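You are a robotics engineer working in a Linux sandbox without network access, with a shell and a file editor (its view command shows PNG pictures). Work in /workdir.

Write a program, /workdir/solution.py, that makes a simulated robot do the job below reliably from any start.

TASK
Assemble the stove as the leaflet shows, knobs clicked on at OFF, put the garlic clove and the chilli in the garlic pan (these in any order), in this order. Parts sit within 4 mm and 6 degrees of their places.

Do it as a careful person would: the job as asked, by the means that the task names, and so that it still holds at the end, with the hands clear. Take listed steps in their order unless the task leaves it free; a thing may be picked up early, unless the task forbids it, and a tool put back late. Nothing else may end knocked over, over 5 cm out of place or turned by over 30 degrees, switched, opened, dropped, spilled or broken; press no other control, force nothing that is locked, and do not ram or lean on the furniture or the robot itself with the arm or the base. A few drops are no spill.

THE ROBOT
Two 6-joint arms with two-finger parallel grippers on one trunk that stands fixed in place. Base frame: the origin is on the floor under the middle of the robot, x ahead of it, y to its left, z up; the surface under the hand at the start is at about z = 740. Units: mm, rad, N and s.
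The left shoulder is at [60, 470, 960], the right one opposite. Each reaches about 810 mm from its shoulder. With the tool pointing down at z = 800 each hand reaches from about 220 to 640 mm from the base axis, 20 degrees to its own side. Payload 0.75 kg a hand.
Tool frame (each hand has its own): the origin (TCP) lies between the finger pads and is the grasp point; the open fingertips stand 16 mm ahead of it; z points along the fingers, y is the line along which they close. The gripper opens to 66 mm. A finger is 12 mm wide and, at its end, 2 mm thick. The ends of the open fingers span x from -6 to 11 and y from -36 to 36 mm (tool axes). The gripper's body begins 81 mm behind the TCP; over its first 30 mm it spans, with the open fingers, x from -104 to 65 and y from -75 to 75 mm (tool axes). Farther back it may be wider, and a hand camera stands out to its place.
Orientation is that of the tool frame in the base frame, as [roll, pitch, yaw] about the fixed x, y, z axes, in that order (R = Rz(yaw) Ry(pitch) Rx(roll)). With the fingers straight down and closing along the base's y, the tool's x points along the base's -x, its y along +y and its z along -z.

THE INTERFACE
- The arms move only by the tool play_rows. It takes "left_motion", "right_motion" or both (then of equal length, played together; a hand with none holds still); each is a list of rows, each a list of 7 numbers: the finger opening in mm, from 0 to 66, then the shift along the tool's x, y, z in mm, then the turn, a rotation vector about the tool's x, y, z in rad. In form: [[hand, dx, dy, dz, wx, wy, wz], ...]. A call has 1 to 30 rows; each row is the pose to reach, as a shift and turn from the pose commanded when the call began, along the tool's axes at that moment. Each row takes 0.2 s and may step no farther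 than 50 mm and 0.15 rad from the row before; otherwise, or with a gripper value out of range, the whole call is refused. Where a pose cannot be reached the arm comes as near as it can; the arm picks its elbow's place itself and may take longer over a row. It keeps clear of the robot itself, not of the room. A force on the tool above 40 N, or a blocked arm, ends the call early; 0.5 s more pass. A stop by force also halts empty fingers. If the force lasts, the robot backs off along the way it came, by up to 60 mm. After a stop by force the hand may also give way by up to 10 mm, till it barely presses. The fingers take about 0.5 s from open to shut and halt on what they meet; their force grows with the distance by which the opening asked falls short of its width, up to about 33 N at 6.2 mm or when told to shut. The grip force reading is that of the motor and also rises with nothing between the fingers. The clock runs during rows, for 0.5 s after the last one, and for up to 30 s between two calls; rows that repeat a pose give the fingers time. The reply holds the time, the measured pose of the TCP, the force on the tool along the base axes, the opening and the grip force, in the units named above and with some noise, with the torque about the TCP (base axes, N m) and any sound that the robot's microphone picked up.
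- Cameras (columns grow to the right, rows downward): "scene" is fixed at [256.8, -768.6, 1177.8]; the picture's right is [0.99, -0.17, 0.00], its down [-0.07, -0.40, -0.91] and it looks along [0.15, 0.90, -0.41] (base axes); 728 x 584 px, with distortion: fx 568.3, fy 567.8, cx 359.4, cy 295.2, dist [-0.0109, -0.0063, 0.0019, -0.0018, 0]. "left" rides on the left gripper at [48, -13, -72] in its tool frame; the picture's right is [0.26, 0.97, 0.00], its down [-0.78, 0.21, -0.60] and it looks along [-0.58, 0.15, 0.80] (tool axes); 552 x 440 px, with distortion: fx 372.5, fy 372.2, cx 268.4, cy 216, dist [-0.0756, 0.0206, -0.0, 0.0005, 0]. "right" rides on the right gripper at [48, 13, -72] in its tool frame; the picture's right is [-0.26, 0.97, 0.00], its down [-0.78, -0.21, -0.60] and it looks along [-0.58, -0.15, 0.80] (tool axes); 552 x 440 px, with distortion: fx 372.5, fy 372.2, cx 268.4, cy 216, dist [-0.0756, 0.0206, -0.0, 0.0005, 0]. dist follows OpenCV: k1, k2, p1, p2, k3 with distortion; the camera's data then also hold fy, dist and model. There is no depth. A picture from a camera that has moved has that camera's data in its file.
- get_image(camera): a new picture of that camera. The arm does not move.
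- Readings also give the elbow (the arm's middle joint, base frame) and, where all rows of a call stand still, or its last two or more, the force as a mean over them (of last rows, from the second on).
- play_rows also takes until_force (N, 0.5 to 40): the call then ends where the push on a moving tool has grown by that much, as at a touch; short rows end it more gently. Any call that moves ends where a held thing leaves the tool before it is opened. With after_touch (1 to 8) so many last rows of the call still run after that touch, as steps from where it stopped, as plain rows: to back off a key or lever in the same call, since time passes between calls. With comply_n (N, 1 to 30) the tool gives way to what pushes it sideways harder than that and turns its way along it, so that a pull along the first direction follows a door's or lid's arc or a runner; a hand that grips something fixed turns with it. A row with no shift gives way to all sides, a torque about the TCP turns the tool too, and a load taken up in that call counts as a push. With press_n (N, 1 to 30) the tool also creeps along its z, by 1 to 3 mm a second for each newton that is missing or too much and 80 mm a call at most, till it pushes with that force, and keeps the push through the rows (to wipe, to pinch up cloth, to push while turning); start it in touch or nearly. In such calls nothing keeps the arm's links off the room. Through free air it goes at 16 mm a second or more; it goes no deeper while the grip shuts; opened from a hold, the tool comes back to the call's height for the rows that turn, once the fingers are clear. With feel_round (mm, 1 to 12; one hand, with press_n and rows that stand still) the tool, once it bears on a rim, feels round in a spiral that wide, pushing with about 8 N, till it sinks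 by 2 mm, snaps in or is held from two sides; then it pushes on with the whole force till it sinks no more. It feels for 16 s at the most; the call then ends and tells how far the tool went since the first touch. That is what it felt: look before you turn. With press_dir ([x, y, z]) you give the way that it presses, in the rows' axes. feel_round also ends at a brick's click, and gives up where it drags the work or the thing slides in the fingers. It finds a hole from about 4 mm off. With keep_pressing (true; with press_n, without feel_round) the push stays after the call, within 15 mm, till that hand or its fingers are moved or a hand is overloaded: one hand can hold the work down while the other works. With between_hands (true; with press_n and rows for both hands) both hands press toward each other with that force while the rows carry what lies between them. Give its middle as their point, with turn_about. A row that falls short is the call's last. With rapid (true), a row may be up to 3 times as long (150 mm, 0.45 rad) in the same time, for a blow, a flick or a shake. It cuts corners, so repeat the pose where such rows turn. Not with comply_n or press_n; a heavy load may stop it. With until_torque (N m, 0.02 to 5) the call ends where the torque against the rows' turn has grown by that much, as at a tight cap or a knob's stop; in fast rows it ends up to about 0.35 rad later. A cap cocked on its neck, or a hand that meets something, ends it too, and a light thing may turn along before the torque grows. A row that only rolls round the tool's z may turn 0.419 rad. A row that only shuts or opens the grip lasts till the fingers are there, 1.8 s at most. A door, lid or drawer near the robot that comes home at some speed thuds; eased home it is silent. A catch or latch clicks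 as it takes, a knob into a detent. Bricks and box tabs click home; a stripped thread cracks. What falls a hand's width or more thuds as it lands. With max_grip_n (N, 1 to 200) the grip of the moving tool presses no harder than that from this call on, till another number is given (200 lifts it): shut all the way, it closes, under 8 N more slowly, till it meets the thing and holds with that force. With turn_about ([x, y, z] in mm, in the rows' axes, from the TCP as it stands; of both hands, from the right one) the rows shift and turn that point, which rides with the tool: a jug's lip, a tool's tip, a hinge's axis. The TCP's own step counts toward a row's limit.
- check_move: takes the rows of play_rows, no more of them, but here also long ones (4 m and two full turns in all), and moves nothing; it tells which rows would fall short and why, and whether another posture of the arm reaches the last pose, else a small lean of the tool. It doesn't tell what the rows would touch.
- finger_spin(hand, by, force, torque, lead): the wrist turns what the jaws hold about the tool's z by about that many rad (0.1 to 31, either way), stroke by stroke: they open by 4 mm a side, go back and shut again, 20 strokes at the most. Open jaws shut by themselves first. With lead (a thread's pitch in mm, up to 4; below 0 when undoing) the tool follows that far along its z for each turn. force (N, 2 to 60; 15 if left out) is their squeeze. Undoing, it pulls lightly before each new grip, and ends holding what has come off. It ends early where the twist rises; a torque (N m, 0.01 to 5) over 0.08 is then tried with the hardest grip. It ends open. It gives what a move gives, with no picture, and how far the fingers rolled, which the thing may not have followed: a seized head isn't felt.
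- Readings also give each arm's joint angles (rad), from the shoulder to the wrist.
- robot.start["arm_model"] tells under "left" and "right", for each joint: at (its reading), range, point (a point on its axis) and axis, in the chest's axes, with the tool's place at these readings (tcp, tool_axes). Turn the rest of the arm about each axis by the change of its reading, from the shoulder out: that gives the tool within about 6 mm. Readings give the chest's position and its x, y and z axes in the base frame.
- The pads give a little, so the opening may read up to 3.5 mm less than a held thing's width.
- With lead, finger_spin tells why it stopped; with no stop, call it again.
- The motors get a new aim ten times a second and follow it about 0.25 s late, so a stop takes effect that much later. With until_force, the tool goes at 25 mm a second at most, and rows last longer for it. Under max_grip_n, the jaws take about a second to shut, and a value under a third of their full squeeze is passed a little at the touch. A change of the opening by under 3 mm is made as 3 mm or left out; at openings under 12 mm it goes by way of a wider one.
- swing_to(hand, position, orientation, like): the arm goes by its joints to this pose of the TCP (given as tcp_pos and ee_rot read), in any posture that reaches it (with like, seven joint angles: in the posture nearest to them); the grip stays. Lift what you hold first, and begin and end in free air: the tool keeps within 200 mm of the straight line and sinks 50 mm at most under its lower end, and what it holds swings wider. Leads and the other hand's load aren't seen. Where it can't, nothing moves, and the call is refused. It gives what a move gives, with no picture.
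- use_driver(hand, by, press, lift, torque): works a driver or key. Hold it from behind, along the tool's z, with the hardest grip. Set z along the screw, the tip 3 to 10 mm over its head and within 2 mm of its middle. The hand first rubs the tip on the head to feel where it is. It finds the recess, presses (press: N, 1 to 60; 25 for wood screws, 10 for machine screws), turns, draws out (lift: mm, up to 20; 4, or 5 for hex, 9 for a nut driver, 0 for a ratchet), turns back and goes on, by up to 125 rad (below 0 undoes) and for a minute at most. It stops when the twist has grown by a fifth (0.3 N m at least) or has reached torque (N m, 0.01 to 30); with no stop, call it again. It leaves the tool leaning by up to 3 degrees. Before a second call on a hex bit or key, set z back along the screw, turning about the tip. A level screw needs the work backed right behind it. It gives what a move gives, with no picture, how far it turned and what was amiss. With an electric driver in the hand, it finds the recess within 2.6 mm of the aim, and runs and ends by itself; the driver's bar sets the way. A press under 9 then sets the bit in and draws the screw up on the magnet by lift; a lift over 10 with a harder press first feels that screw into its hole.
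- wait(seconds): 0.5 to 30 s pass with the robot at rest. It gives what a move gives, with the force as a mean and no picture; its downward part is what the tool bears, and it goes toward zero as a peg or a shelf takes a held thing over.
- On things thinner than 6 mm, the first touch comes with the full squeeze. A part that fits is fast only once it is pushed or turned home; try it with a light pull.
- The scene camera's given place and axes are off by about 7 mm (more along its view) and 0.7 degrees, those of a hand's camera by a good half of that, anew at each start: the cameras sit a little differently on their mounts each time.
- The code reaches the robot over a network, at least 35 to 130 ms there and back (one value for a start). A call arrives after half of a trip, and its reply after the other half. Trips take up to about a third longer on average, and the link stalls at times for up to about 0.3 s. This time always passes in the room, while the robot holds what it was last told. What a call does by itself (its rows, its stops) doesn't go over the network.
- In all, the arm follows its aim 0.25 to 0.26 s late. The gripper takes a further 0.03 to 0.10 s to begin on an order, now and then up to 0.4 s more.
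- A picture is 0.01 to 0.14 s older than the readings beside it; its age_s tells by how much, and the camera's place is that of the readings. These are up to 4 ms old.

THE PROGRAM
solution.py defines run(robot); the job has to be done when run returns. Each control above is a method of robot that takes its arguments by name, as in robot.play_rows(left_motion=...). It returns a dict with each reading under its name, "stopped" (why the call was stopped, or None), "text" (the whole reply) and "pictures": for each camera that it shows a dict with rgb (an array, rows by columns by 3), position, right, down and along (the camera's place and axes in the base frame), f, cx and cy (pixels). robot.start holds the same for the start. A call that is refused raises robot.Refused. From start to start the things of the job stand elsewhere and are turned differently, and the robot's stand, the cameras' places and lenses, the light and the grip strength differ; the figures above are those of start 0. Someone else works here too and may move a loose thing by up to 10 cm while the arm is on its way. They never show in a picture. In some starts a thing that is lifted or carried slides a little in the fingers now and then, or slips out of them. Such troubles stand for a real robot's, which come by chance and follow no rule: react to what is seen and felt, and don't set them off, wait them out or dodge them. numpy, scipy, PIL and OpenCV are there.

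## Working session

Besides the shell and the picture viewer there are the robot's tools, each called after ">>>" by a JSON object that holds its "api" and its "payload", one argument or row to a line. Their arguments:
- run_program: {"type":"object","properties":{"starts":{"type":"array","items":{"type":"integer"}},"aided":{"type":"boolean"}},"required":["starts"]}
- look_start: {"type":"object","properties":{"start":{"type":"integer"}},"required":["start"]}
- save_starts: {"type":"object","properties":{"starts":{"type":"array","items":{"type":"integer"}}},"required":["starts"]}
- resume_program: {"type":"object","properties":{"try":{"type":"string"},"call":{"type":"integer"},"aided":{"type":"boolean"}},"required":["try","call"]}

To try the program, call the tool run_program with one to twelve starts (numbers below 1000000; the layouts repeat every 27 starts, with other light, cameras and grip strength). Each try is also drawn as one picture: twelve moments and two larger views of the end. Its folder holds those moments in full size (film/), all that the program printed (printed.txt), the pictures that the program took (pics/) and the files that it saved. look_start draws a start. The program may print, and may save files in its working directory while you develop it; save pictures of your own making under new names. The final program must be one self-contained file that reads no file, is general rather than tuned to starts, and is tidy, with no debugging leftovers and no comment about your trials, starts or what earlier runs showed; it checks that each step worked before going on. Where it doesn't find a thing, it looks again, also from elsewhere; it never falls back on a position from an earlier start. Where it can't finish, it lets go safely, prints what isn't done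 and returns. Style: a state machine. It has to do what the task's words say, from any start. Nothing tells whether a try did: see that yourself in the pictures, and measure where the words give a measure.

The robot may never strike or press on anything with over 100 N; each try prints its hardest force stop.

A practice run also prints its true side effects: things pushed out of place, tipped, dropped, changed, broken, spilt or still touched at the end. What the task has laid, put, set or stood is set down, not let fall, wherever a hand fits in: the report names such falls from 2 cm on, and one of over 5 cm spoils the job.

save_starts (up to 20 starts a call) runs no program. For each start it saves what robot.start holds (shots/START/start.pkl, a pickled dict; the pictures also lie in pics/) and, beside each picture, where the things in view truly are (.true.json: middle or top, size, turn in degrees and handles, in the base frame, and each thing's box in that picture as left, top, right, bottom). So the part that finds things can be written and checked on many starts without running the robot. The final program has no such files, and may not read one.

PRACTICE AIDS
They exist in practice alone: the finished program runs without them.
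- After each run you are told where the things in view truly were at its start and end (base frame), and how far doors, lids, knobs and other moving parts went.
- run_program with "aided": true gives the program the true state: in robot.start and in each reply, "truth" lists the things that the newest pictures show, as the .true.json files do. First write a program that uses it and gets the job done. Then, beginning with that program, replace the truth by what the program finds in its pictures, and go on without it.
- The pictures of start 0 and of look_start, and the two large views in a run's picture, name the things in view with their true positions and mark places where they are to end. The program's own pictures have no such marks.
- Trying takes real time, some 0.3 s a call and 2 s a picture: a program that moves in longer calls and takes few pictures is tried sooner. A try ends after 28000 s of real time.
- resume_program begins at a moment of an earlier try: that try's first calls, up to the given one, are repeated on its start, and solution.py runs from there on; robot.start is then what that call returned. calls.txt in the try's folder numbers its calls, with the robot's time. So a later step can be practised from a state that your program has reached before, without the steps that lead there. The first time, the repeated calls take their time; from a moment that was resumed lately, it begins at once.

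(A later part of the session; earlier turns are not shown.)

```bash
cd /workdir; cat src/f_scene.py src/g_setup.py src/h_plan.py
```

```text
# ---------------------------------------------------------------- what stands where, and ways round it

def box_points(xs, ys, zs):
    return np.array(list(itertools.product(xs, ys, zs)), float)


HAND_BODY = np.r_[box_points((-30, 0, 33), np.linspace(-78, 78, 9), (-76, -105)),
                  box_points((47, 68), (-28, 0, 28), (-70, -97)),
                  box_points((-112, -85, -55), (-30, 0, 30), (-95, -140)),
                  box_points((-35, 35), (-35, 35), (-140, -180, -220))]
FINGER_BODY = np.array([(-2, 1, 14), (8, 1, 14), (3, 3, 14), (-8, 2, 0), (12, 2, 0), (3, 10, 0), (-15, 3, -20),
                        (16, 3, -20), (3, 19, -20), (-24, 4, -42), (28, 4, -42), (-20, 27, -42), (26, 27, -42)], float)


class Scene:
    """The things seen so far, in the stove's frame."""

    BODY = Solid(TOP_Z, half=(HALF_DEPTH, HALF_WIDTH))
    SPINDLE = Solid(TOP_Z + 11, 3, at=(SPINDLE_X, SIDE_Y))
    PEDESTAL = Solid(868, half=(185, 900))
    LEAFLET_X, LEAFLET_LEAN = 400.0, 0.25

    def __init__(self):
        self.things = []
        self.to_base = np.eye(4)

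    def add(self, new):
        """Takes a thing in unless a surer one holds its place."""
        rivals = [thing for thing in self.things if thing.clashes(new)]
        if all(thing.step is None and thing.rank() < new.rank() for thing in rivals):
            self.things = [thing for thing in self.things if thing not in rivals] + [new]

    def floor(self, point):
        """The height of the table, the stove or the parts on it at this spot."""
        fitted = copy.copy(self)
        fitted.things = [thing for thing in self.things if thing.step and thing.step.done]
        column = np.array([(point[0], point[1], z) for z in np.arange(TABLE_Z, TABLE_Z + 160, 2.0)])
        return column[fitted.distance(column) <= 0, 2].max()

    def distance(self, points, but=None):
        """How far each point is from the table, the stove and all known things but one."""
        folded = np.c_[points[:, 0], np.abs(points[:, 1]), points[:, 2]]
        in_well = np.linalg.norm(folded[:, :2] - [BURNER_X, SIDE_Y], axis=1) < 55
        distances = [points[:, 2] - TABLE_Z - 1, self.BODY.distance(points) + 24 * in_well,
                     self.SPINDLE.distance(folded), self.PEDESTAL.distance(apply(self.to_base, points)),
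                     self.LEAFLET_X + self.LEAFLET_LEAN * (points[:, 2] - TABLE_Z) - points[:, 0]]
        low, high = points.min(0) - 40, points.max(0) + 40
        for thing in self.things:
            middle, size = thing.pose[:3, 3], thing.kind.radius + thing.kind.height
            if thing is not but and np.all(middle + size > low) and np.all(middle - size < high):
                distances.append(thing.distance(points))
        return np.min(distances, axis=0)

    def room(self, tools, points, but=None):
        """The least room round these points of the tool frame at any of these poses."""
        return self.distance(np.concatenate([apply(tool, points) for tool in tools]), but).min()


def fingers(opening):
    return np.concatenate(finger_pair(FINGER_BODY, opening))


def hand(opening):
    return np.r_[HAND_BODY, fingers(opening)]


def aimed(arm, target, distance, swing, pitch, row=-0.2):
    """Tool pose that shows the target from that far off, at that height in the picture."""
    toward = np.asarray(target) - arm.shoulder
    tool = turn(z=np.arctan2(toward[1], toward[0]) + swing) @ turn(y=-pitch) @ DOWN
    return moved(tool, target - apply(tool @ arm.calibration.mount, distance * unit(np.array([0, row, 1]))))


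def viewpoint(arm, scene, target, distance, swing=0.0, pitch=-0.35):
    """The free and reachable pose for a look at the target that comes nearest to this swing and pitch."""
    choices = itertools.product((0, -0.4, 0.4, -0.8, 0.8), np.arange(-0.6, 0.95, 0.1), (1, 1.2, 1.45, 1.75, 0.85))
    for more, tilt, scale in sorted(choices, key=lambda c: abs(c[0]) + 1.5 * abs(c[1] - pitch) + 2 * abs(c[2] - 1)):
        pose = aimed(arm, target, distance * scale, swing + more, tilt)
        if arm.reaches(pose) and pose[2, 3] > TABLE_Z + 85 and scene.room([pose], hand(OPEN)) > 30:
            return pose
    return None


def route(arm, scene, goal, load, clearance):
    """Poses that lead to the goal: up as far as need be, across by the joints, and down."""
    start, points, pace = arm.pose, hand(max(arm.width, arm.opening)), 0.6 if load else 1.0
    if load:
        points = np.r_[points, apply(inverse(start) @ load.pose, load.kind.corners)]
    best, most = None, -np.inf
    for height in min(start[2, 3], goal[2, 3]) + np.arange(0, 260, 12):
        ends = [moved(pose, (0, 0, max(0.0, height - pose[2, 3]))) for pose in (start, goal)]
        first, last = arm.joints_near(ends[0], arm.joints), arm.joints_near(ends[1], arm.joints_for(goal))
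        count = int(np.max(np.abs(last - first) / [0.07, 0.08, 0.1, 0.12, 0.12, 0.13]) / pace) + 2
        across = [arm.drift @ arm.calibration.tool(joints) for joints in np.linspace(first, last, count)]
        room = scene.room(across, points, load)
        if room > most:
            best, most = across, room
        if room >= clearance:
            break
    return arm.line(start, best[0], 22 * pace)[:-1] + best + arm.line(best[-1], goal, 20 * pace)


# ---------------------------------------------------------------- finding the stove and calibrating the arms on it

def match_fingers(pictures, side):
    """The camera's pose in the tool frame, from the outline of the open fingers in several pictures."""
    brightest = dict(pictures[0], rgb=np.max([picture["rgb"] for picture in pictures], axis=0))
    return View(brightest, MOUNTS[side]).locate(finger_edges(OPEN), (3.5, 2.5, 4, 0.004, 0.004, 0.004), (35, 25, 16, 8, 4, 2))


def locate_roughly(view, stove):
    """Locates the camera in the stove's frame, given a rough pose of the stove."""
    view = copy.copy(view)
    view.pose = inverse(stove) @ view.pose
    return view.locate(STOVE, (20, 20, 15, 0.08, 0.08, 0.08), (30, 20, 12, 6, 3, 2))


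def evidence(match):
    return match.seen * (match.found - 0.5)


def find_stove(views):
    """The stove's pose that the views agree on best, or None."""
    best, least = None, 0.2
    for view in views:
        eye, along = view.pose[:3, 3], view.pose[:3, 2]
        middle = eye + along * (TOP_Z - eye[2]) / along[2]
        for stove in view.search(STOVE[::2], (middle[0], middle[1], 0), 330, np.arange(-0.4, 0.41, 0.1), 7, 6, 0.15):
            total = sum(max(0, evidence(locate_roughly(other, stove))) for other in views)
            if total > least:
                best, least = stove, total
    return best


def sight_stove(view, trusted):
    """Locates the camera by the bare stove, or gives None; unless its pose is trusted, the stove is sought."""
    if trusted:
        match = view.locate(STOVE, (5, 5, 5, 0.02, 0.02, 0.02), (12, 6, 3, 2))
    else:
        stoves = [np.eye(4)] + view.search(STOVE[::2], (0, 0, 0), 70, (-0.08, 0, 0.08), 6, 3, 0.1)
        match = max((locate_roughly(view, stove) for stove in stoves), key=evidence)
    return match if match.seen > 0.1 and match.found > 0.7 else None


def calibrate(arm, shots):
    """Fits the arm's calibration to (picture, joints) pairs; tells how many of them show the stove."""
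    arm.calibration.finger_match = match_fingers([picture for picture, _ in shots], arm.side)
    for trusted in (False, True):
        matches = [(joints, sight_stove(arm.view(picture, joints), trusted)) for picture, joints in shots]
        sightings = [(joints, match) for joints, match in matches if match]
        arm.calibration.solve(sightings)
    return len(sightings)


CALIBRATION_VIEWS = {
    "left": [((35, -130), 260, 0.7, -0.2), ((-60, -130), 230, -0.5, -0.5), ((20, -130), 230, 0.0, 0.35),
             ((0, 0), 300, -1.2, -0.1), ((35, 130), 250, 1.2, -0.3), ((35, 130), 250, -0.3, 0.4),
             ((-40, 130), 280, 0.0, -0.6), ((0, 100), 280, 2.0, -0.2), ((0, -100), 280, 2.6, 0.2),
             ((0, -100), 280, -2.6, -0.1)],
    "right": [((-40, -170), 330, 0.0, 0.1), ((-100, -190), 230, 0.5, 0.3), ((20, -170), 300, -0.6, 0.4),
              ((-90, -200), 220, -0.3, 0.6), ((0, -160), 350, 0.9, 0.2), ((-120, -220), 260, 0.0, -0.2),
              ((35, -150), 300, 0.2, 0.75), ((-50, -160), 280, 2.6, 0.2), ((-50, -160), 280, 2.0, -0.2),
              ((-50, -160), 280, -2.6, -0.1)]}


# ---------------------------------------------------------------- the leaflet's steps, and who carries what

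class Place:
    """Where a part is set down. It engages from the height entry on; it is let go at the height gap, or in touch."""

    def __init__(self, pose, entry=0.0, gap=None, clicks=False, tolerance=2.8, angle=0.075):
        self.pose, self.entry, self.gap, self.clicks = pose, entry, gap, clicks
        self.tolerance, self.angle = tolerance, angle

    def equals(self, kind):
        """All poses of such a part that count as this one."""
        period = kind.period or ROUND[1]
        return [self.pose @ turn(z=yaw) for yaw in np.arange(0, 2 * np.pi - 0.01, period)]

    def misfit(self, thing):
        """How far the thing is off, as a share of what is allowed."""
        twist = wrap(heading(thing.pose) - heading(self.pose), thing.kind.period) if thing.kind.period else 0.0
        offset = thing.pose[:3, 3] - self.pose[:3, 3]
        return max(np.hypot(*offset[:2]) / self.tolerance, abs(offset[2]) / (self.tolerance + 1.2),
                   np.hypot(twist, lean(thing.pose)) / self.angle)


class Step:
    """One part to be brought to one of its places, if need be by way of a depot that both arms reach."""

    def __init__(self, name, kind, places, depots=()):
        self.name, self.kind, self.places, self.depots = name, kind, places, depots
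        self.thing, self.tries, self.picks = None, 0, []
        self.done = self.confirmed = self.clicked = False

    def misfit(self, thing):
        return min(place.misfit(thing) for place in self.places)


def loose(x, y, z, yaws=(0.0,), gap=None):
    return [Place(upright(x, y, z, yaw), gap=gap, tolerance=14.0, angle=np.inf) for yaw in yaws]


def leaflet():
    """The steps in their order."""
    def burner(side, z, yaw=0.0):
        return upright(BURNER_X, side * SIDE_Y, z, yaw)

    sides = {LARGE: "large", SMALL: "small"}
    panel = loose(-102, -195, TOP_Z)
    steps = [Step(f"drip bowl in the {name} well", BOWL, [Place(burner(side, BOWL_Z), 26, 13.5, tolerance=2.2)],
                  loose(-122, -203, TOP_Z)) for side, name in sides.items()]
    steps += [Step(f"{kind.name} on its jet", kind, [Place(burner(side, HEAD_Z), TOP_Z - HEAD_Z)], panel)
              for side, kind in ((LARGE, LARGE_HEAD), (SMALL, SMALL_HEAD))]
    steps += [Step(f"{kind.name} on its head", kind, [Place(burner(side, CAP_Z), 7)], panel)
              for side, kind in ((LARGE, LARGE_CAP), (SMALL, SMALL_CAP))]
    steps += [Step(f"pan support over the {name} burner", SUPPORT, [Place(burner(side, TOP_Z), 6)])
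              for side, name in sides.items()]
    steps += [Step(f"knob on the {name} burner's spindle", KNOB,
                   [Place(upright(SPINDLE_X, side * SIDE_Y, TOP_Z + 1), 10, clicks=True, tolerance=4.0)],
                   loose(-102, -200, TOP_Z, ROUND)) for side, name in sides.items()]
    steps.append(Step("spoon in its rest", SPOON, [Place(upright(0, 0, TOP_Z + 1), 7)],
                      loose(-30, -160, GRATE_Z, [np.pi / 2])))
    steps.append(Step("pan on the small burner", PAN, [Place(burner(SMALL, GRATE_Z, np.radians(-125)))],
                      loose(BURNER_X, -SIDE_Y, GRATE_Z, ROUND)))
    steps += [Step(f"{kind.name} in the pan", kind,
                   [Place(burner(SMALL, GRATE_Z + 3, yaw) @ shift(0, aside), gap=1.0, tolerance=30.0, angle=np.inf)
                    for yaw in ROUND for aside in (-22, 22)], loose(-120, -185, TOP_Z, ROUND, gap=1.0))
              for kind in (GARLIC, CHILLI)]
    return steps


BACK = 45.0
AWKWARD = 3.5


class Move:
    """An arm, its grasp in the thing's frame, and the place and pose that it brings the thing to."""

    def __init__(self, cost, arm, grasp, place, goal):
        self.cost, self.arm, self.grasp, self.place, self.goal = cost, arm, grasp, place, goal


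def effort(arm, scene, thing, pose, grasp):
    """How awkward it is to hold the thing so at this pose; infinite if the arm can't."""
    tool = pose @ grasp
    tools = [tool, tool @ shift(z=-BACK / 2), tool @ shift(z=-BACK)]
    postures = np.array([arm.joints_for(each) for each in (tool, tools[-1], moved(tool, (0, 0, 60)))])
    if not all(within_limits(joints) for joints in postures) or np.ptp(postures[:, 5]) > 2:
        return np.inf
    there = Thing(thing.kind, pose)
    body = min(scene.room(tools, HAND_BODY, thing), there.distance(apply(tool, HAND_BODY)).min())
    tips = scene.room(tools, fingers(thing.kind.gape), thing)
    if body < 7 or tips < 0:
        return np.inf
    margin = np.minimum(postures - JOINT_LOW, JOINT_HIGH - postures).min()
    return (lean(tool @ DOWN) + 0.06 / (margin + 0.06) + 0.08 * np.abs(postures[0, [3, 5]]).sum() + 8 / body
            + 0.004 * np.linalg.norm(grasp[:2, 3]) * (thing.kind is SPOON))


def best_move(arm, scene, thing, start, places, tried=()):
    """The least awkward way for this arm to bring the thing from start to one of the places, or None.

    Tool poses that have been tried before count against a grasp.
    """
    def repeats(grasp):
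        return sum(other is arm and np.abs(tool - start @ grasp)[:3, :3].max() < 0.25 for other, tool in tried)

    picks = sorted((effort(arm, scene, thing, start, grasp) + 0.4 * repeats(grasp), k)
                   for k, grasp in enumerate(thing.kind.grasps))
    goals = [(place, goal) for place in places for goal in place.equals(thing.kind)
             if scene.room([goal], thing.kind.corners + [0, 0, 4], thing) > 0 or len(places) == 1]
    best = None
    for rank, (cost, k) in enumerate(picks):
        if cost == np.inf or best and (cost > best.cost - 0.2 or rank * len(goals) > 250):
            break
        grasp = thing.kind.grasps[k]
        for place, goal in goals:
            total = cost + effort(arm, scene, thing, moved(goal, (0, 0, place.gap or 0)), grasp)
            if total < (best.cost if best else np.inf):
                best = Move(total, arm, grasp, place, goal)
    return best


def plan(arms, scene, step, thing):
    """The next move for the step: straight to its place, or to a depot from which the left arm goes on."""
    moves = [best_move(arm, scene, thing, thing.pose, step.places, step.picks) for arm in arms]
    if not any(move and move.cost < AWKWARD for move in moves):
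        for depot in (depot for depot in step.depots if depot.misfit(thing) > 1 or not any(moves)):
            onward = best_move(arms[0], scene, thing, depot.pose, step.places)
            for arm in arms if onward else ():
                move = best_move(arm, scene, thing, thing.pose, [depot], step.picks)
                if move:
                    move.cost = max(move.cost, onward.cost) + 0.5
                    moves.append(move)
    return min(filter(None, moves), key=lambda move: move.cost, default=None)
```

```bash
cd /workdir; cat src/i_job.py; cat dev/part.py dev/trace.py
```

```text
# ---------------------------------------------------------------- the job

class State(enum.Enum):
    (CALIBRATE, SURVEY, PLAN, SEEK, APPROACH, GRASP, CARRY, SET_DOWN, CLICK, RELEASE, CHECK, CENTRE, RECOVER, REVIEW,
     FINISH) = range(15)


class Stopped(Exception):
    """A move in free air was cut short."""


SURVEY_SPOTS = {"right": [(-110, -370), (-110, -520), (30, -530), (30, -380), (170, -380), (170, -530)],
                "left": [(0, 380), (200, 380), (280, 0), (280, -170)]}
TRAY_KINDS = (BOWL, LARGE_HEAD, SMALL_HEAD, LARGE_CAP, SMALL_CAP, KNOB, SPOON, GARLIC, CHILLI)
SURE, LIKELY = 0.7, 0.6
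HOVER = 24.0
MOST_TRIES, MOST_STOPS = 10, 20


class Job:
    """The state machine: each state is a method that returns the next state."""

    def __init__(self, robot):
        self.robot = robot
        self.arms = [Arm(robot, "left"), Arm(robot, "right")]
        self.scene = Scene()
        self.steps = leaflet()
        self.arm = self.step = self.move = self.held = self.source = None
        self.surveys = self.reviews = self.stops = self.setbacks = 0

    def run(self):
        state = State.CALIBRATE
        while state:
            try:
                state = getattr(self, state.name.lower())()
            except (Stopped, self.robot.Refused):
                state = State.RECOVER if state not in (State.CALIBRATE, State.FINISH) else None
        undone = [step.name for step in self.steps if not step.done]
        print("Not done: " + "; ".join(undone) if undone else "All done.")

    # ---- moving and looking

    def park(self):
        arm = self.arm
        if arm:
            home = arm.calibration.foot @ upright(330, -arm.mirror * 430, 950) @ DOWN
            self.travel(arm, home)
            self.arm = None

    def travel(self, arm, goal):
        """Brings the arm to the goal, the other one being out of the way."""
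        if self.arm is not arm:
            self.park()
            self.arm = arm
        arm.synchronise()
        arm.drift = np.eye(4)
        load = self.load() if self.held is not None else None
        if not arm.follow(route(arm, self.scene, goal, load, 22 + 12 * self.setbacks)):
            raise Stopped

    def load(self):
        self.step.thing.pose = self.arm.pose @ self.held
        return self.step.thing

    def look(self):
        """A view from the working arm, whose own pose is corrected by the stove where that shows."""
        arm = self.arm
        view = arm.view(arm.picture(), arm.joints)
        if self.held is not None:
            self.load()
        bare = view.without(hull for thing in self.scene.things if thing.pose[2, 3] > TRAY_Z + 25
                            for hull in thing.hulls())
        near = np.linalg.norm(LETTERING.points - view.pose[:3, 3], axis=1) < 190
        match = bare.locate(STOVE + LETTERING[near], (0.8, 0.8, 0.6, 0.003, 0.003, 0.003), (6, 4, 2.5, 2))
        if match.visible.sum() > 25 and match.found > 0.75:
            arm.drift = match.pose @ inverse(view.pose) @ arm.drift
            view.pose = match.pose
        return view

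    def look_at(self, target, distance, swing=0.0, arms=None):
        """A view of the target from whichever arm can take it, or None."""
        for arm in arms or sorted(self.arms, key=lambda arm: np.linalg.norm(arm.shoulder - target)):
            pose = viewpoint(arm, self.scene, np.array(target, float), distance, swing)
            if pose is not None:
                arm.opening = OPEN
                self.travel(arm, pose)
                return self.look()
        return None

    def note_things(self, view, kinds, centre, radius):
        """Adds to the scene what the view shows of these kinds, standing on the table or on the stove."""
        for kind in kinds:
            for level in kind.levels:
                for thing in kind.candidates(view, (centre[0], centre[1], level), radius):
                    if thing.merit > LIKELY and abs(self.scene.floor(thing.pose[:3, 3]) - level) < 15:
                        self.scene.add(thing)

    def missing(self):
        """The kinds of which fewer things are known than the job needs."""
        kinds = [step.kind for step in self.steps]
        known = [thing.kind for thing in self.scene.things if thing.headed]
        return [kind for kind in dict.fromkeys(kinds) if known.count(kind) < kinds.count(kind)]

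    def track(self, view, thing, tilt=0.01):
        """The thing as this view shows it near its known pose, or None."""
        kind = thing.kind
        spread = (2.5, 2.5, 1.5, tilt, tilt, min(0.1, 3 / kind.radius) if kind.period else 1e-4)
        sights = [kind.near(view, thing.pose, thing.pose, spread, 40)]
        if sights[0].merit < 0.85 or not sights[0].headed:
            sights += kind.candidates(view, thing.pose[:3, 3], 25)
        best = max(sights, key=Thing.rank)
        return best if best.merit > LIKELY and best.headed else None

    def inspect(self, step):
        """Measures where the step's thing lies, from two sides unless it is plainly right; tells whether it showed."""
        thing, sights = step.thing, []
        for swing in (0.0, 0.9, -0.9, 1.8):
            view = self.look_at(thing.pose[:3, 3], 190 + thing.kind.radius / 2, swing, self.arms)
            sight = view and self.track(view, thing, 0.01 if thing.kind.period else 0.04)
            if sight:
                sights.append(sight.pose)
                agreed = np.linalg.norm(sights[0][:3, 3] - sights[-1][:3, 3]) < 5
                thing.pose = blend(sights[0], sights[-1], 0.5) if agreed and thing.kind.period else sight.pose
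                thing.pose[:3, 3] = np.mean(sights, axis=0)[:3, 3] if agreed else sight.pose[:3, 3]
                if len(sights) == 2 or step.misfit(thing) < 0.7:
                    break
        return bool(sights)

    # ---- handling

    def sight_load(self):
        """Measures how the thing lies in the fingers, if it shows there."""
        view, kind, tool = self.look(), self.step.kind, self.arm.pose
        spread = (2, 1.5, 2.5, 0.05, 0.06, 0.04) if kind.hang or kind is PAN else (2.5, 1, 2, 0.012, 0.05, 0.015)
        sight = kind.near(view, tool, tool @ self.held, spread)
        if sight.merit > SURE:
            self.held = inverse(tool) @ sight.pose

    def holding(self):
        return self.arm.opening == 0 and self.arm.width > max(0.8, self.step.kind.width - 8)

    def resting(self):
        """The held thing's pose in the tool frame once its place bears it; one that hangs is levelled by that."""
        if self.step.kind.hang:
            return sloped(self.held, slope_of(inverse(self.move.grasp)))
        return self.held

    def over_goal(self, height):
        return moved(self.move.goal, (0, 0, height)) @ inverse(self.resting())

    def height(self):
        return (self.arm.pose @ self.resting())[2, 3] - self.move.goal[2, 3]

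    def bring(self, height, tolerance=None):
        """Moves the held thing to this height over its goal; gives the height at which it then is."""
        arm, tool = self.arm, self.over_goal(height)
        if not (arm.settle(tool, tolerance, self.held[:3, 3]) if tolerance else arm.move(tool, 5.0, free=False)):
            raise Stopped
        return self.height()

    def push(self, force, **options):
        """Presses straight down with the force; gives the height over the goal that the thing comes to."""
        arm = self.arm
        down = arm.pose[:3, :3].T @ [0, 0, -1]
        arm.play([arm.command] * 10, press_n=force, press_dir=down.tolist(), **options)
        return self.height()

    def let_go(self, opening):
        """Opens the fingers and draws them clear."""
        arm = self.arm
        arm.grip(opening)
        self.held = None
        if not arm.move(arm.pose @ shift(z=-BACK), 9.0):
            raise Stopped

    def try_again(self):
        """Carries the held thing to its goal anew or, if that keeps failing, back to where it was taken."""
        self.setbacks += 1
        if self.setbacks == 3:
            self.move.place, self.move.goal = Place(self.source, tolerance=np.inf), self.source
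        return State.CARRY if self.setbacks < 6 else State.FINISH

    # ---- the states

    def calibrate(self):
        """Finds the stove and fits both arms' errors to pictures of it."""
        left, right = self.arms
        shots = {arm: [(self.robot.start["pictures"][arm.side], arm.joints)] for arm in self.arms}
        for arm in self.arms:
            arm.synchronise()
        right.move(shift(330, -330, 1000) @ DOWN)
        for count, (x, y) in enumerate(itertools.product((400, 300, 520), (150, 330))):
            left.move(aimed(left, np.array([x, y, TOP_Z]), 320, 0.4, -0.2))
            shots[left].append((left.picture(), left.joints))
            stove = find_stove([left.view(*shot) for shot in shots[left]]) if count else None
            if stove is not None:
                break
        else:
            return State.FINISH
        origin, self.scene.to_base = inverse(stove), stove
        for arm in self.arms:
            arm.calibration.start_from(origin)
            for (x, y), distance, swing, pitch in CALIBRATION_VIEWS[arm.side]:
                pose = viewpoint(arm, self.scene, np.array([x, y, TOP_Z]), distance, swing, pitch)
                if pose is not None:
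                    self.travel(arm, pose)
                    shots[arm].append((arm.picture(), arm.joints))
            if calibrate(arm, shots[arm]) < 4:
                return State.FINISH
            origin = arm.calibration.foot
        return State.SURVEY

    def survey(self):
        """Looks over the table round the stove for the things that are missing, each time from other places."""
        swing, scale = (0.0, 0.5, -0.5, 0.9)[self.surveys % 4], 1 + 0.12 * (self.surveys % 3)
        self.surveys += 1
        wanted = self.missing()
        for arm in self.arms[::-1]:
            kinds = [kind for kind in wanted if (kind in TRAY_KINDS) == (arm.side == "right") or self.surveys > 2]
            for x, y in SURVEY_SPOTS[arm.side] if kinds else ():
                view = self.look_at((x * scale, y * scale, TRAY_Z), 280 * scale, swing, [arm])
                if view:
                    self.note_things(view, kinds, (x * scale, y * scale), 190)
        return State.SURVEY if self.missing() and self.surveys < 3 else State.PLAN

    def plan(self):
        """Chooses the thing, the arm and the grasp for the first step that isn't done."""
        step = self.step = next((step for step in self.steps if not step.done), None)
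        if step is None:
            return State.REVIEW
        step.tries += 1
        if step.tries > MOST_TRIES:
            return State.FINISH
        wanted = sum(other.kind is step.kind and not other.done for other in self.steps)
        free = [thing for thing in self.scene.things if thing.kind is step.kind and thing.step is None]
        choice = [step.thing] if step.thing else sorted(free, key=Thing.rank)[-wanted:]
        if not choice:
            return State.SURVEY
        moves = {thing: plan(self.arms, self.scene, step, thing) for thing in choice if thing.headed}
        step.thing = min(choice, key=lambda thing: moves[thing].cost if moves.get(thing) else np.inf)
        step.thing.step, self.move = step, moves.get(step.thing)
        return State.APPROACH if self.move else State.SEEK

    def seek(self):
        """Looks for the step's thing round its last place, from several sides."""
        step, lost = self.step, self.step.thing
        if lost in self.scene.things:
            self.scene.things.remove(lost)
        centre, known = lost.pose[:3, 3], list(self.scene.things)
        for swing in np.roll([0, 0.7, -0.7, 1.3], step.tries):
            view = self.look_at((centre[0], centre[1], self.scene.floor(centre)), 270 + step.kind.radius / 2, swing)
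            if view:
                self.note_things(view, [step.kind], centre, 150)
            fresh = [thing for thing in self.scene.things if thing not in known and thing.headed and thing.merit > SURE]
            if fresh:
                break
        step.thing = min(fresh, key=lambda thing: np.linalg.norm(thing.pose[:3, 3] - centre), default=None)
        step.confirmed = bool(fresh) and np.linalg.norm(step.thing.pose[:3, 3] - centre) < 4
        step.done = bool(fresh) and step.misfit(step.thing) < 0.7 and step.places[0].clicks == step.clicked
        if fresh:
            step.thing.step = step
        return State.PLAN

    def approach(self):
        """Brings the open fingers before the thing and looks whether it is still there."""
        step, arm, thing = self.step, self.move.arm, self.step.thing
        step.picks.append((arm, thing.pose @ self.move.grasp))
        arm.opening = thing.kind.gape
        self.travel(arm, thing.pose @ self.move.grasp @ shift(z=-BACK))
        sight = self.track(self.look(), thing) or step.confirmed and thing
        step.confirmed = False
        if not sight:
            return State.SEEK
        change = apply(sight.pose, thing.kind.corners) - apply(thing.pose, thing.kind.corners)
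        thing.pose = sight.pose
        return State.GRASP if np.linalg.norm(change, axis=1).max() < 14 else State.PLAN

    def grasp(self):
        arm, thing, place = self.arm, self.step.thing, self.move.place
        tool = thing.pose @ self.move.grasp
        if not (arm.settle(tool @ shift(z=-24), 1.5) and arm.move(tool, 6.0, free=False)):
            raise Stopped
        if np.linalg.norm(arm.pose[:3, 3] - tool[:3, 3]) > 1.2:
            arm.move(tool, 6.0, free=False)
        arm.grip(0, thing.kind.force)
        if not self.holding() or arm.width > thing.kind.width + 6:
            self.let_go(thing.kind.gape)
            return State.PLAN
        self.held = inverse(arm.pose) @ thing.pose
        self.held[1, 3] = inverse(self.move.grasp)[1, 3]
        self.source, self.setbacks, arm.heard = thing.pose, 0, ""
        on_spindle = place.clicks and np.linalg.norm(thing.pose[:3, 3] - place.pose[:3, 3]) < 6
        return State.CLICK if on_spindle else State.CARRY

    def carry(self):
        arm = self.arm
        if not arm.move(moved(arm.pose, (0, 0, 20)), 5.0):
            raise Stopped
        if self.step.kind.hang and not self.setbacks:
            self.held = sloped(self.held, self.step.kind.hang)
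        self.travel(arm, self.over_goal(self.move.place.entry + HOVER))
        self.sight_load()
        return State.SET_DOWN if self.holding() else State.RECOVER

    def set_down(self):
        """Lines the thing up over its place and lowers it till it is borne."""
        place = self.move.place
        self.bring(place.entry + 7, 1.5)
        if place.tolerance < 5:
            self.sight_load()
        self.bring(place.entry + 4, 0.7 if place.tolerance < 5 else 1.5)
        if place.gap is not None:
            self.bring(place.gap)
            return State.RELEASE
        for aim in np.r_[np.arange(place.entry - 2, 3, -6), 0, -3, -6, -9]:
            height = self.bring(aim)
            if height - aim > 2.2:
                break
        if place.entry and height > 3.5 and self.push(10, feel_round=4) > 3.5:
            return self.try_again()
        return State.CLICK if place.clicks else State.RELEASE

    def click(self):
        """Turns the knob to OFF if need be, and presses it till it is heard to snap on."""
        if abs(wrap(heading(self.load().pose) - heading(self.move.goal))) > 0.05:
            self.bring(self.height())
        for force in (25, 30, 30):
            self.push(force)
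            self.step.clicked |= "snap" in self.arm.heard
            if self.step.clicked:
                break
        return State.RELEASE

    def release(self):
        pose = self.arm.pose @ self.resting()
        self.step.thing.pose = upright(pose[0, 3], pose[1, 3], self.move.goal[2, 3], heading(pose))
        self.let_go(self.step.kind.gape)
        self.setbacks = 0
        return State.CHECK if self.move.place in self.step.places else State.PLAN

    def check(self):
        """Looks whether the thing sits in its place."""
        step = self.step
        if not self.inspect(step):
            return State.SEEK
        step.done = step.misfit(step.thing) < 1 and step.places[0].clicks == step.clicked
        in_well = step.kind is BOWL and np.linalg.norm((step.thing.pose - step.places[0].pose)[:2, 3]) < 17
        return State.CENTRE if in_well and not step.done else State.PLAN

    def centre(self):
        """Centres a drip bowl in its well by spreading the fingers in its hole."""
        step, arm, goal = self.step, self.arms[0], self.step.places[0].pose
        step.tries += 1
        if step.tries > MOST_TRIES:
            return State.FINISH
        x, y = (step.thing.pose - goal)[:2, 3]
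        spreads = [(effort(arm, self.scene, step.thing, goal, grasp) + 3 * abs(aside), goal @ grasp)
                   for aside in (0, -0.3, 0.3, -0.6, 0.6, -1.0, 1.0)
                   for grasp in pinches((0, 0, 1), -2, np.add(BOTH_WAYS, np.arctan2(x, -y) + aside), TILTS)]
        cost, tool = min(spreads, key=lambda spread: spread[0])
        if cost == np.inf:
            return State.FINISH
        arm.opening = narrow = float(np.clip(50 - 2 * np.hypot(x, y), 20, 36))
        self.travel(arm, tool @ shift(z=-BACK))
        if not (arm.settle(tool @ shift(z=-14), 0.8) and arm.move(tool, 4.0, free=False)):
            raise Stopped
        if np.linalg.norm(arm.pose[:3, 3] - tool[:3, 3]) > 1.2:
            arm.move(tool, 4.0, free=False)
        arm.grip(60)
        self.let_go(narrow)
        step.thing.pose = goal.copy()
        return State.CHECK

    def recover(self):
        """After a stop: a thing still held is carried anew, a lost one is sought."""
        self.stops += 1
        if self.stops > MOST_STOPS:
            return State.FINISH
        if self.held is not None and self.holding():
            return self.try_again()
        lost = self.held is not None and self.load()
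        self.setbacks = 0 if lost else min(self.setbacks + 1, 3)
        self.let_go(self.step.kind.gape if lost else self.arm.opening)
        return State.SEEK if lost else State.PLAN

    def review(self):
        """Looks once more at the parts that lie open; one that has been shifted since is done again."""
        self.reviews += 1
        for count, step in enumerate(self.steps if self.reviews <= 3 else ()):
            spot = step.places[0].pose[:2, 3]
            covered = any(np.linalg.norm(later.places[0].pose[:2, 3] - spot) < 5 and later.kind.radius > 20
                          for later in self.steps[count + 1:])
            if covered and step.kind not in (GARLIC, CHILLI):
                continue
            self.step, seen = step, self.inspect(step)
            if not seen or step.misfit(step.thing) > 1.4:
                step.done = False
                return State.PLAN if seen else State.SEEK
        return State.FINISH

    def finish(self):
        """Lowers a thing still held till it touches, lets go and takes the hand away."""
        if self.held is not None:
            drop = TABLE_Z - self.load().pose[2, 3]
            self.arm.move(moved(self.arm.pose, (0, 0, drop)), 5.0, free=False, until_force=8)
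            self.let_go(self.step.kind.gape)
        self.park()
        return None


def run(robot):
    Job(robot).run()
MOST_TRIES = 4
def _missing(self):
    kinds = [step.kind for step in leaflet()]
    known = [thing.kind for thing in self.scene.things if thing.headed]
    return [kind for kind in dict.fromkeys(kinds) if known.count(kind) < kinds.count(kind)]
Job.missing = _missing
def tweak(job): job.steps = [job.steps[k] for k in STEPS]
STEPS = [7, 11, 12, 13]
def P(T, ref=None):
    p = T[:3, 3] - (ref[:3, 3] if ref is not None else 0); t = np.degrees(T[:2, 2])
    return "(%.1f %.1f %.1f|%.1f %.1f %.0f)" % (*p, *t, np.degrees(wrap(heading(T) - (heading(ref) if ref is not None else 0))))
STOVE_T = []
def true_of(thing):
    out = []
    for t in ROBOT.truth or []:
        if t["name"] == "table stove body" and not STOVE_T: STOVE_T.append(upright(*t["centre"][:2], 0, np.radians(t["yaw"] + 90)))
    for t in ROBOT.truth or []:
        if STOVE_T and t["name"] == ("pan" if thing.kind is PAN else thing.kind.name):
            p = apply(inverse(STOVE_T[0]), t.get("centre", t.get("top"))); out.append((np.linalg.norm(p - thing.pose[:3, 3]), "T(%.0f %.0f %.0f|%s %.0f)" % (*p, t.get("tilt", ""), t["yaw"] - np.degrees(heading(STOVE_T[0])))))
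    return min(out)[1] if out else ""
def wrapm(name, after):
    f = getattr(Job, name)
    def g(self, *a, **k):
        n = ROBOT.n + 1
        try: r = f(self, *a, **k)
        except (Stopped, ROBOT.Refused) as e: note("#%d" % ROBOT.n, name, "EXC", repr(e)[:200]); raise
        after(self, n, r, *a); return r
    setattr(Job, name, g)
def snap(self, tag, thing=None):
    LOG.append(dict(t="mark", n=ROBOT.n, tag=tag, kind=thing.kind.name if thing else None, pose=thing.pose.copy() if thing else None, held=self.held))
SNAPS = {}
def _plan(self, n, r):
    m = self.move
    if r is State.APPROACH: note("#%d t=%.0f PLAN %s try %d %s cost %.1f tilt %.0f from %s to %s" % (ROBOT.n, ROBOT.clock, self.step.name, self.step.tries, m.arm.side, m.cost, np.degrees(lean(self.step.thing.pose @ m.grasp @ DOWN)), P(self.step.thing.pose), P(m.goal)))
    else: note("#%d PLAN ->" % ROBOT.n, r, self.step and self.step.name)
wrapm("plan", _plan)
wrapm("survey", lambda s, n, r: note("SURVEY", [k.name for k in s.missing()], "; ".join("%s %.2f%s %s" % (t.kind.name, t.merit, "" if t.headed else "?", P(t.pose)) for t in s.scene.things)))
wrapm("calibrate", lambda s, n, r: [note("CAL", a.side, a.calibration.errors[:6] * 1e3, a.calibration.errors[18:21], P(inverse(a.calibration.foot))) for a in s.arms])
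def _look(s, n, v):
    [e for e in LOG if e["t"] == "view"][-1].update(pose=v.pose); s._d = "d%s" % (s.arm.pose[:3, 3] - s.arm.calibration.tool(s.arm.joints)[:3, 3]); true_of(Thing(BOWL, np.eye(4)))
wrapm("look", _look)
_near = Kind.near
def near(self, view, frame, pose, spread, *a):
    r = _near(self, view, frame, pose, spread, *a); LOG.append(dict(t="near", n=view.n, kind=self.name, frame=frame, pose=pose, spread=spread, out=r.pose, merit=r.merit)); SNAPS["m"] = r.merit; return r
Kind.near = near
def _track(s, n, r, view, thing, *a):
    note("   #%d track" % ROBOT.n, s._d, "%.2f%s %s was %s" % (r.merit, "" if r.headed else "?", P(r.pose), P(thing.pose, r.pose)) if r else "NONE %.2f " % SNAPS["m"] + P(thing.pose), true_of(thing)); snap(s, "track", r or thing)
wrapm("track", _track)
wrapm("sight_load", lambda s, n, r: (note("   #%d load" % ROBOT.n, s._d, "%.2f" % SNAPS["m"], "" if SNAPS["m"] > SURE else "UNSEEN", "slid", P(s.move.grasp @ s.held), "at", P(s.load().pose), true_of(s.step.thing), "w", s.arm.width), snap(s, "load", s.step.thing)))
wrapm("grasp", lambda s, n, r: note("   #%d grasp" % ROBOT.n, r.name, "w", s.arm.width, s.arm.reply[s.arm.side + "_grasp_force"], P(s.move.grasp @ s.held) if s.held is not None else "MISSED"))
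wrapm("bring", lambda s, n, r, h, *a: note("     #%d bring %.0f:" % (ROBOT.n, h), P(s.arm.pose @ s.resting(), s.move.goal), s.arm.reply[s.arm.side + "_contact_force"]))
wrapm("push", lambda s, n, r, h, *a: note("     #%d push %.0f:" % (ROBOT.n, h), P(s.arm.pose @ s.resting(), s.move.goal), s.arm.reply[s.arm.side + "_contact_force"]))
wrapm("check", lambda s, n, r: note("   CHECK", "done" if s.step.done else "FAILED " + r.name, "%.2f" % s.step.misfit(s.step.thing)))
for _n in ("seek", "recover", "review", "centre", "try_again"): wrapm(_n, lambda s, n, r, _n=_n: note("#%d" % n, _n.upper(), r.name, s.step and s.step.thing and P(s.step.thing.pose)))
for _n in ("travel",): wrapm(_n, lambda *a: None)
_follow = Arm.follow
def follow(self, poses, free=True, **k):
    r = _follow(self, poses, free, **k); miss = self.pose[:3, 3] - poses[-1][:3, 3]
    force = self.calibration.foot[:3, :3] @ self.reply[self.side + "_contact_force"]
    LOG.append(dict(t="follow", n=ROBOT.n, free=free, ok=r, miss=miss, force=force))
    if not r: note("  #%d blocked" % ROBOT.n, miss, force)
    return r
Arm.follow = follow
def main(robot):
    job = Job(robot); tweak(job); job.run()
def tweak(job): pass
def run(robot): dev(main, robot)
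```

```bash
cd /workdir; grep SURVEY runs/016_start0/out.txt | head -1 | tr ';' '\n'; for s in 4 18; do echo == $s; grep -v "SURVEY\|bring" runs/016_start$s/out.txt | cut -c1-200; done
```

```text
SURVEY [] large burner head 0.97 (-104.0 -315.4 744.1|-0.2 -0.1 -0)
 small burner cap 1.00 (-106.4 -395.3 743.8|-0.1 -0.0 -0)
 garlic clove 0.61 (-8.4 -178.7 810.6|-0.0 0.0 149)
 drip bowl 0.96 (20.7 -363.6 743.6|-0.2 -0.0 -0)
 stove knob 1.00 (-109.7 -535.3 744.6|-0.1 0.1 -42)
 stove knob 1.00 (-107.9 -470.2 744.8|-0.1 -0.1 24)
 large burner cap 1.00 (-5.9 -481.0 743.6|-0.1 -0.0 -0)
 drip bowl 0.99 (192.2 -368.9 744.5|-0.1 0.2 0)
 chilli 1.00 (148.3 -486.8 744.5|-0.0 -0.0 3)
 small burner head 0.96 (229.3 -490.6 744.4|-0.2 -0.0 -0)
 stirring spoon 0.99 (137.7 -551.2 753.1|-0.5 -0.0 -2)
 pan support 0.84 (-26.1 392.5 743.1|-0.0 0.2 86)
 pan support 0.93 (181.7 379.7 743.2|-0.0 0.1 86)
 garlic pan 0.73 (285.3 -33.6 741.0|-0.1 -0.4 -92)
== 4
CAL left [ -0.2  -2.3  -0.9  36.2 -21.2 -37.4] [ 0.4 -3.   0. ] (464.7 273.7 2.8|0.0 -0.1 -1)
CAL right [ -0.   -0.1  -5.7 -22.5  25.2 -40.4] [ 0.9  1.2 -2.7] (463.8 276.9 3.8|0.1 -0.2 -1)
#75 t=221 PLAN pan support over the small burner try 1 left cost 0.6 tilt 0 from (-74.3 399.4 744.0|0.2 0.1 87) to (35.0 -130.0 810.0|0.0 0.0 90)
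   #77 track d[0. 0. 0.] 0.81 (-73.5 399.0 744.1|0.1 0.3 87) was (-0.8 0.5 -0.1|0.2 0.1 0) T(-76 399 761|0 -93)
   #81 grasp CARRY w 3.7 33.2 (-0.0 -2.9 0.2|-0.3 0.5 -0)
   #85 load d[0. 0. 0.] 0.70 UNSEEN slid (-0.0 -2.9 0.2|-0.3 0.5 -0) at (34.8 -131.4 840.0|0.2 0.1 90) T(34 -131 857|0 -90) w 3.7
   #90 load d[0. 0. 0.] 0.68 UNSEEN slid (-0.0 -2.9 0.2|-0.3 0.5 -0) at (34.8 -129.4 822.7|0.1 -0.0 90) T(34 -129 840|0 -90) w 3.7
   #102 track d[0. 0. 0.] 0.79 (35.7 -131.1 809.5|-0.1 0.1 90) was (0.8 0.8 0.5|0.0 0.0 0) T(36 -130 827|0 -90)
   CHECK done 0.46
#102 t=273 PLAN pan on the small burner try 1 left cost 3.1 tilt 29 from (244.2 12.8 740.0|0.1 0.1 -91) to (35.0 -130.0 844.0|0.0 0.0 -125)
   #104 track d[0. 0. 0.] 1.00 (245.1 15.3 740.3|0.0 0.4 -91) was (-0.8 -2.5 -0.3|0.1 0.1 -0) T(247 15 744| -89)
   #110 grasp CARRY w 6.9 33.1 (2.1 -2.2 -5.7|0.5 0.1 -0)
   #113 load d[0. 0. 0.] 0.93  slid (0.6 0.5 -6.2|1.1 -1.2 1) at (38.6 -130.4 865.4|-1.2 -0.3 -124) T(45 -122 860| -125) w 3.9
   #119 load d[0. 0. 0.] 0.86  slid (2.5 -1.8 -1.9|-2.2 -0.5 -0) at (35.8 -129.5 857.3|2.1 2.5 -126) T(43 -124 854| -126) w 5.3
   #132 track d[-0.1  0.2 -0.2] NONE 0.95 (37.2 -130.2 844.0|0.0 0.0 -124) T(42 -128 848| -125)
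   #134 track d[-0.1 -0.  -0. ] 0.95 (40.9 -128.4 843.7|-0.0 0.1 -126) was (-3.7 -1.8 0.3|0.0 0.0 2) T(42 -128 848| -125)
   #136 track d[0. 0. 0.] NONE 0.97 (40.9 -128.4 843.7|-0.0 0.1 -126) T(42 -128 848| -125)
   #139 track d[-0.2  0.1 -0.3] 0.89 (41.6 -127.8 843.6|-0.1 0.2 -126) was (-0.8 -0.6 0.1|-0.0 0.1 0) T(42 -128 848| -125)
   CHECK FAILED PLAN 2.34
#139 t=334 PLAN pan on the small burner try 2 left cost 1.3 tilt 20 from (41.3 -128.1 843.7|-0.1 0.2 -126) to (35.0 -130.0 844.0|0.0 0.0 -125)
   #141 track d[0. 0. 0.] 1.00 (41.2 -126.8 843.4|0.0 0.2 -126) was (0.1 -1.3 0.3|-0.1 0.2 0) T(42 -128 848| -125)
   #146 grasp CARRY w 6.2 33.1 (2.6 -1.2 -4.2|0.6 0.8 -0)
   #149 load d[0. 0. 0.] 0.70  slid (1.8 -5.2 -3.2|0.1 -0.1 -2) at (32.8 -126.4 865.5|-0.0 1.0 -127) T(37 -119 858| -126) w 2.8
   #155 load d[0. 0. 0.] 0.92  slid (-1.2 -3.8 -1.0|-0.2 -0.7 -1) at (40.7 -126.8 853.2|-0.3 0.6 -123) T(41 -125 853| -124) w 5.5
   #167 track d[-0.   0.1  0.1] 0.95 (36.6 -130.0 844.0|0.1 -0.0 -125) was (0.5 0.6 0.0|0.0 0.0 0) T(38 -130 848| -125)
   CHECK done 0.58
#167 t=372 PLAN garlic clove in the pan try 1 right cost 2.4 tilt 17 from (48.4 -471.8 744.7|-0.0 -0.0 -21) to (-120.0 -185.0 810.0|0.0 0.0 30)
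   #170 track d[0. 0. 0.] 1.00 (47.4 -470.6 745.1|-0.2 0.1 -21) was (1.0 -1.3 -0.4|-0.0 -0.0 -0) T(51 -473 753|0 -19)
   #176 grasp CARRY w 18.9 5.6 (1.1 0.0 0.3|0.1 0.1 0)
   #180 load d[ 0.9 -0.4 -0.1] 0.91  slid (1.9 0.0 -0.3|-1.8 -0.0 -0) at (-121.0 -184.9 834.2|-1.6 -1.1 30) T(-120 -185 844|1 32) w 18.4
#186 t=411 PLAN garlic clove in the pan try 2 left cost 1.7 tilt 9 from (-120.6 -186.0 810.0|0.0 0.0 30) to (15.9 -141.0 847.0|0.0 0.0 -60)
   #189 track d[-0.1 -0.2 -0.2] 0.62 (-121.4 -186.4 810.3|-0.1 -0.1 28) was (0.7 0.4 -0.3|0.0 0.0 2) T(-120 -187 819|0 32)
   #193 grasp CARRY w 18.6 7.6 (0.2 0.0 0.9|0.0 0.1 0)
   #197 load d[0. 0. 0.] 0.78  slid (-0.7 0.6 0.1|-0.7 0.1 0) at (16.0 -140.1 869.5|-0.1 0.9 -60) T(17 -142 879|0 -55) w 17.9
   #206 track d[0. 0. 0.] 1.00 (16.5 -143.7 847.0|0.0 0.0 -60) was (-1.3 2.6 0.0|0.0 0.0 -0) T(17 -144 857|0 -55)
   CHECK done 0.09
#206 t=450 PLAN chilli in the pan try 1 right cost 2.4 tilt 17 from (133.1 -470.3 743.7|-0.0 -0.0 5) to (-120.0 -185.0 810.0|0.0 0.0 30)
   #209 track d[0. 0. 0.] 0.94 (131.7 -469.8 744.9|-0.1 -0.0 6) was (1.5 -0.5 -1.2|-0.0 -0.0 -0) T(136 -470 752|0 6)
   #212 grasp CARRY w 17.5 6.3 (-0.7 0.0 0.3|-0.2 -0.2 0)
   #216 load d[ 0.7 -0.3  0.5] 0.41 UNSEEN slid (-0.7 0.0 0.3|-0.2 -0.2 0) at (-118.9 -183.9 832.6|-0.5 -0.2 30) T(-116 -182 841|1 34) w 17.2
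#225 t=494 PLAN chilli in the pan try 2 left cost 1.7 tilt 9 from (-119.3 -183.6 810.0|0.0 0.0 30) to (46.0 -110.9 847.0|0.0 0.0 -30)
   #228 track d[-0.1 -0.4 -0.2] 0.74 (-118.1 -183.3 810.0|0.0 0.0 33) was (-1.2 -0.3 0.0|0.0 0.0 -3) T(-116 -183 818|0 34)
   #232 grasp CARRY w 18.4 4.4 (0.3 0.0 -0.7|-0.1 0.0 -0)
   #236 load d[0. 0. 0.] 0.47 UNSEEN slid (0.3 0.0 -0.7|-0.1 0.0 -0) at (45.4 -111.0 871.2|-0.1 0.2 -30) T(48 -111 879|0 -29) w 17.9
   #244 track d[0. 0. 0.] 0.97 (47.8 -111.7 846.4|0.0 -0.0 -29) was (-0.9 1.0 0.6|0.0 0.0 -1) T(49 -111 856|0 -29)
   CHECK done 0.06
#244 PLAN -> State.REVIEW None
   #246 track d[ 0.  0. -0.] 0.96 (36.4 -130.0 844.0|0.1 -0.1 -125) was (0.2 0.0 -0.0|0.1 -0.0 0) T(38 -130 848| -125)
   #248 track d[0. 0. 0.] 1.00 (15.8 -143.2 846.0|0.0 0.0 -59) was (0.7 -0.5 0.9|0.0 0.0 -1) T(17 -144 857|0 -55)
   #250 track d[0. 0. 0.] 0.95 (47.9 -111.9 846.0|0.1 -0.0 -29) was (-0.2 0.2 0.4|0.0 -0.0 0) T(49 -111 856|0 -29)
#245 REVIEW FINISH (47.9 -111.9 846.0|0.1 -0.0 -29)
cpu 116
== 18
CAL left [ 0.1 -5.9 -3.3  1.  46.2 26.2] [ 0.  -0.1  0.3] (368.0 143.2 4.4|-0.2 -0.2 6)
CAL right [ -0.2  -1.7  -3.7  47.  -40.1  -7.5] [-5.1 -0.4 -6.4] (374.1 151.4 4.9|-0.1 -0.3 7)
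#76 t=219 PLAN pan support over the small burner try 1 left cost 0.6 tilt 0 from (229.0 369.3 743.2|0.1 0.2 81) to (35.0 -130.0 810.0|0.0 0.0 0)
   #78 track d[0. 0. 0.] 0.79 (229.3 369.5 743.7|0.0 0.3 81) was (-0.4 -0.2 -0.6|0.1 0.2 0) T(228 370 761|0 -99)
   #83 grasp CARRY w 3.6 33.0 (-0.0 -1.6 3.2|-0.1 0.3 0)
   #87 load d[0. 0. 0.] 0.74  slid (-0.4 1.6 3.3|-0.1 -1.4 0) at (29.9 -129.1 838.5|-0.2 -2.0 -1) T(30 -131 856|0 -181) w 3.6
   #91 load d[0. 0. 0.] 0.74  slid (-0.9 1.8 4.2|0.1 -0.8 -0) at (34.3 -130.2 825.3|0.3 0.3 -0) T(35 -132 841|1 -180) w 3.6
   #103 track d[0. 0. 0.] 0.89 (36.6 -131.7 809.5|0.1 0.0 -0) was (0.3 3.1 0.5|0.0 0.0 -0) T(36 -132 827|0 -180)
   #105 track d[-0.2  0.2 -0.3] 0.81 (36.7 -131.2 809.5|0.1 0.1 0) was (-0.1 -0.5 0.1|0.1 0.0 -0) T(36 -132 827|0 -180)
   CHECK done 0.78
#105 t=274 PLAN pan on the small burner try 1 left cost 1.7 tilt 20 from (288.2 -50.0 741.6|-0.1 -0.2 -99) to (35.0 -130.0 844.0|0.0 0.0 -125)
   #107 track d[0. 0. 0.] 1.00 (287.7 -48.9 741.2|-0.1 -0.1 -99) was (0.6 -1.1 0.4|-0.1 -0.2 0) T(288 -49 744| -98)
   #111 grasp CARRY w 5.0 33.1 (5.2 -1.8 -9.4|0.6 1.1 -0)
   #114 load d[0. 0. 0.] 0.77  slid (3.9 -5.3 -7.9|-0.1 1.3 -2) at (30.7 -123.2 866.4|0.3 -0.3 -127) T(36 -114 860| -127) w 2.9
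   #120 load d[0. 0. 0.] 0.80  slid (-0.8 -2.8 -5.3|0.6 0.0 0) at (42.1 -127.9 855.2|-1.9 0.4 -123) T(41 -125 854| -125) w 4.6
   #133 track d[ 0.  -0.1  0.2] 0.97 (35.1 -129.1 844.1|0.1 -0.0 -125) was (0.7 -1.1 -0.1|0.0 0.0 0) T(36 -129 848| -126)
   CHECK done 0.34
#133 t=318 PLAN garlic clove in the pan try 1 right cost 1.4 tilt 9 from (31.2 -491.1 744.7|-0.0 -0.0 -28) to (35.0 -152.0 847.0|0.0 0.0 0)
   #136 track d[0. 0. 0.] 1.00 (30.3 -490.2 745.9|-0.2 0.1 -28) was (1.0 -0.9 -1.2|-0.0 -0.0 0) T(32 -491 753|0 -26)
   #143 grasp CARRY w 18.2 7.5 (-0.5 0.0 -0.4|-0.1 0.1 0)
   #147 load d[0. 0. 0.] 0.74  slid (0.7 0.4 -1.4|-0.3 0.0 0) at (34.5 -149.5 878.4|-0.4 -0.7 -0) T(34 -150 888|1 1) w 18.2
   #159 track d[0. 0. 0.] 1.00 (34.5 -153.5 847.0|-0.0 -0.0 -2) was (-0.4 1.2 0.0|0.0 0.0 2) T(35 -154 857|0 2)
   CHECK done 0.05
#159 t=366 PLAN chilli in the pan try 1 right cost 1.3 tilt 9 from (115.9 -499.5 744.4|0.0 -0.0 -1) to (15.9 -119.0 847.0|0.0 0.0 60)
   #162 track d[0. 0. 0.] 0.94 (114.8 -499.3 745.7|-0.0 -0.0 -1) was (1.1 -0.2 -1.3|0.0 -0.0 0) T(116 -499 752|0 -1)
   #166 grasp CARRY w 18.7 1.4 (0.3 0.0 -0.5|0.0 -0.0 -0)
   #170 load d[0. 0. 0.] 0.62 UNSEEN slid (0.3 0.0 -0.5|0.0 -0.0 -0) at (16.0 -115.8 885.0|-1.0 -1.0 60) T(15 -114 893|2 61) w 17.8
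   #183 track d[0. 0. 0.] 0.96 (16.5 -118.7 846.4|0.0 -0.0 62) was (0.0 0.8 0.6|0.0 0.0 -2) T(16 -117 856|0 62)
   CHECK done 0.02
#183 PLAN -> State.REVIEW None
   #185 track d[ 0.   0.  -0.1] 0.95 (35.1 -129.0 844.2|0.1 -0.0 -125) was (0.0 -0.1 -0.1|0.1 -0.0 0) T(36 -129 848| -126)
   #187 track d[0. 0. 0.] 1.00 (34.5 -153.9 846.7|-0.1 -0.1 -2) was (-0.0 0.4 0.3|-0.0 -0.0 0) T(35 -154 857|0 2)
   #189 track d[0. 0. 0.] 0.96 (16.3 -119.0 846.1|0.0 -0.0 62) was (0.2 0.3 0.4|0.0 -0.0 0) T(16 -117 856|0 62)
#184 REVIEW FINISH (16.3 -119.0 846.1|0.0 -0.0 62)
cpu 91
```

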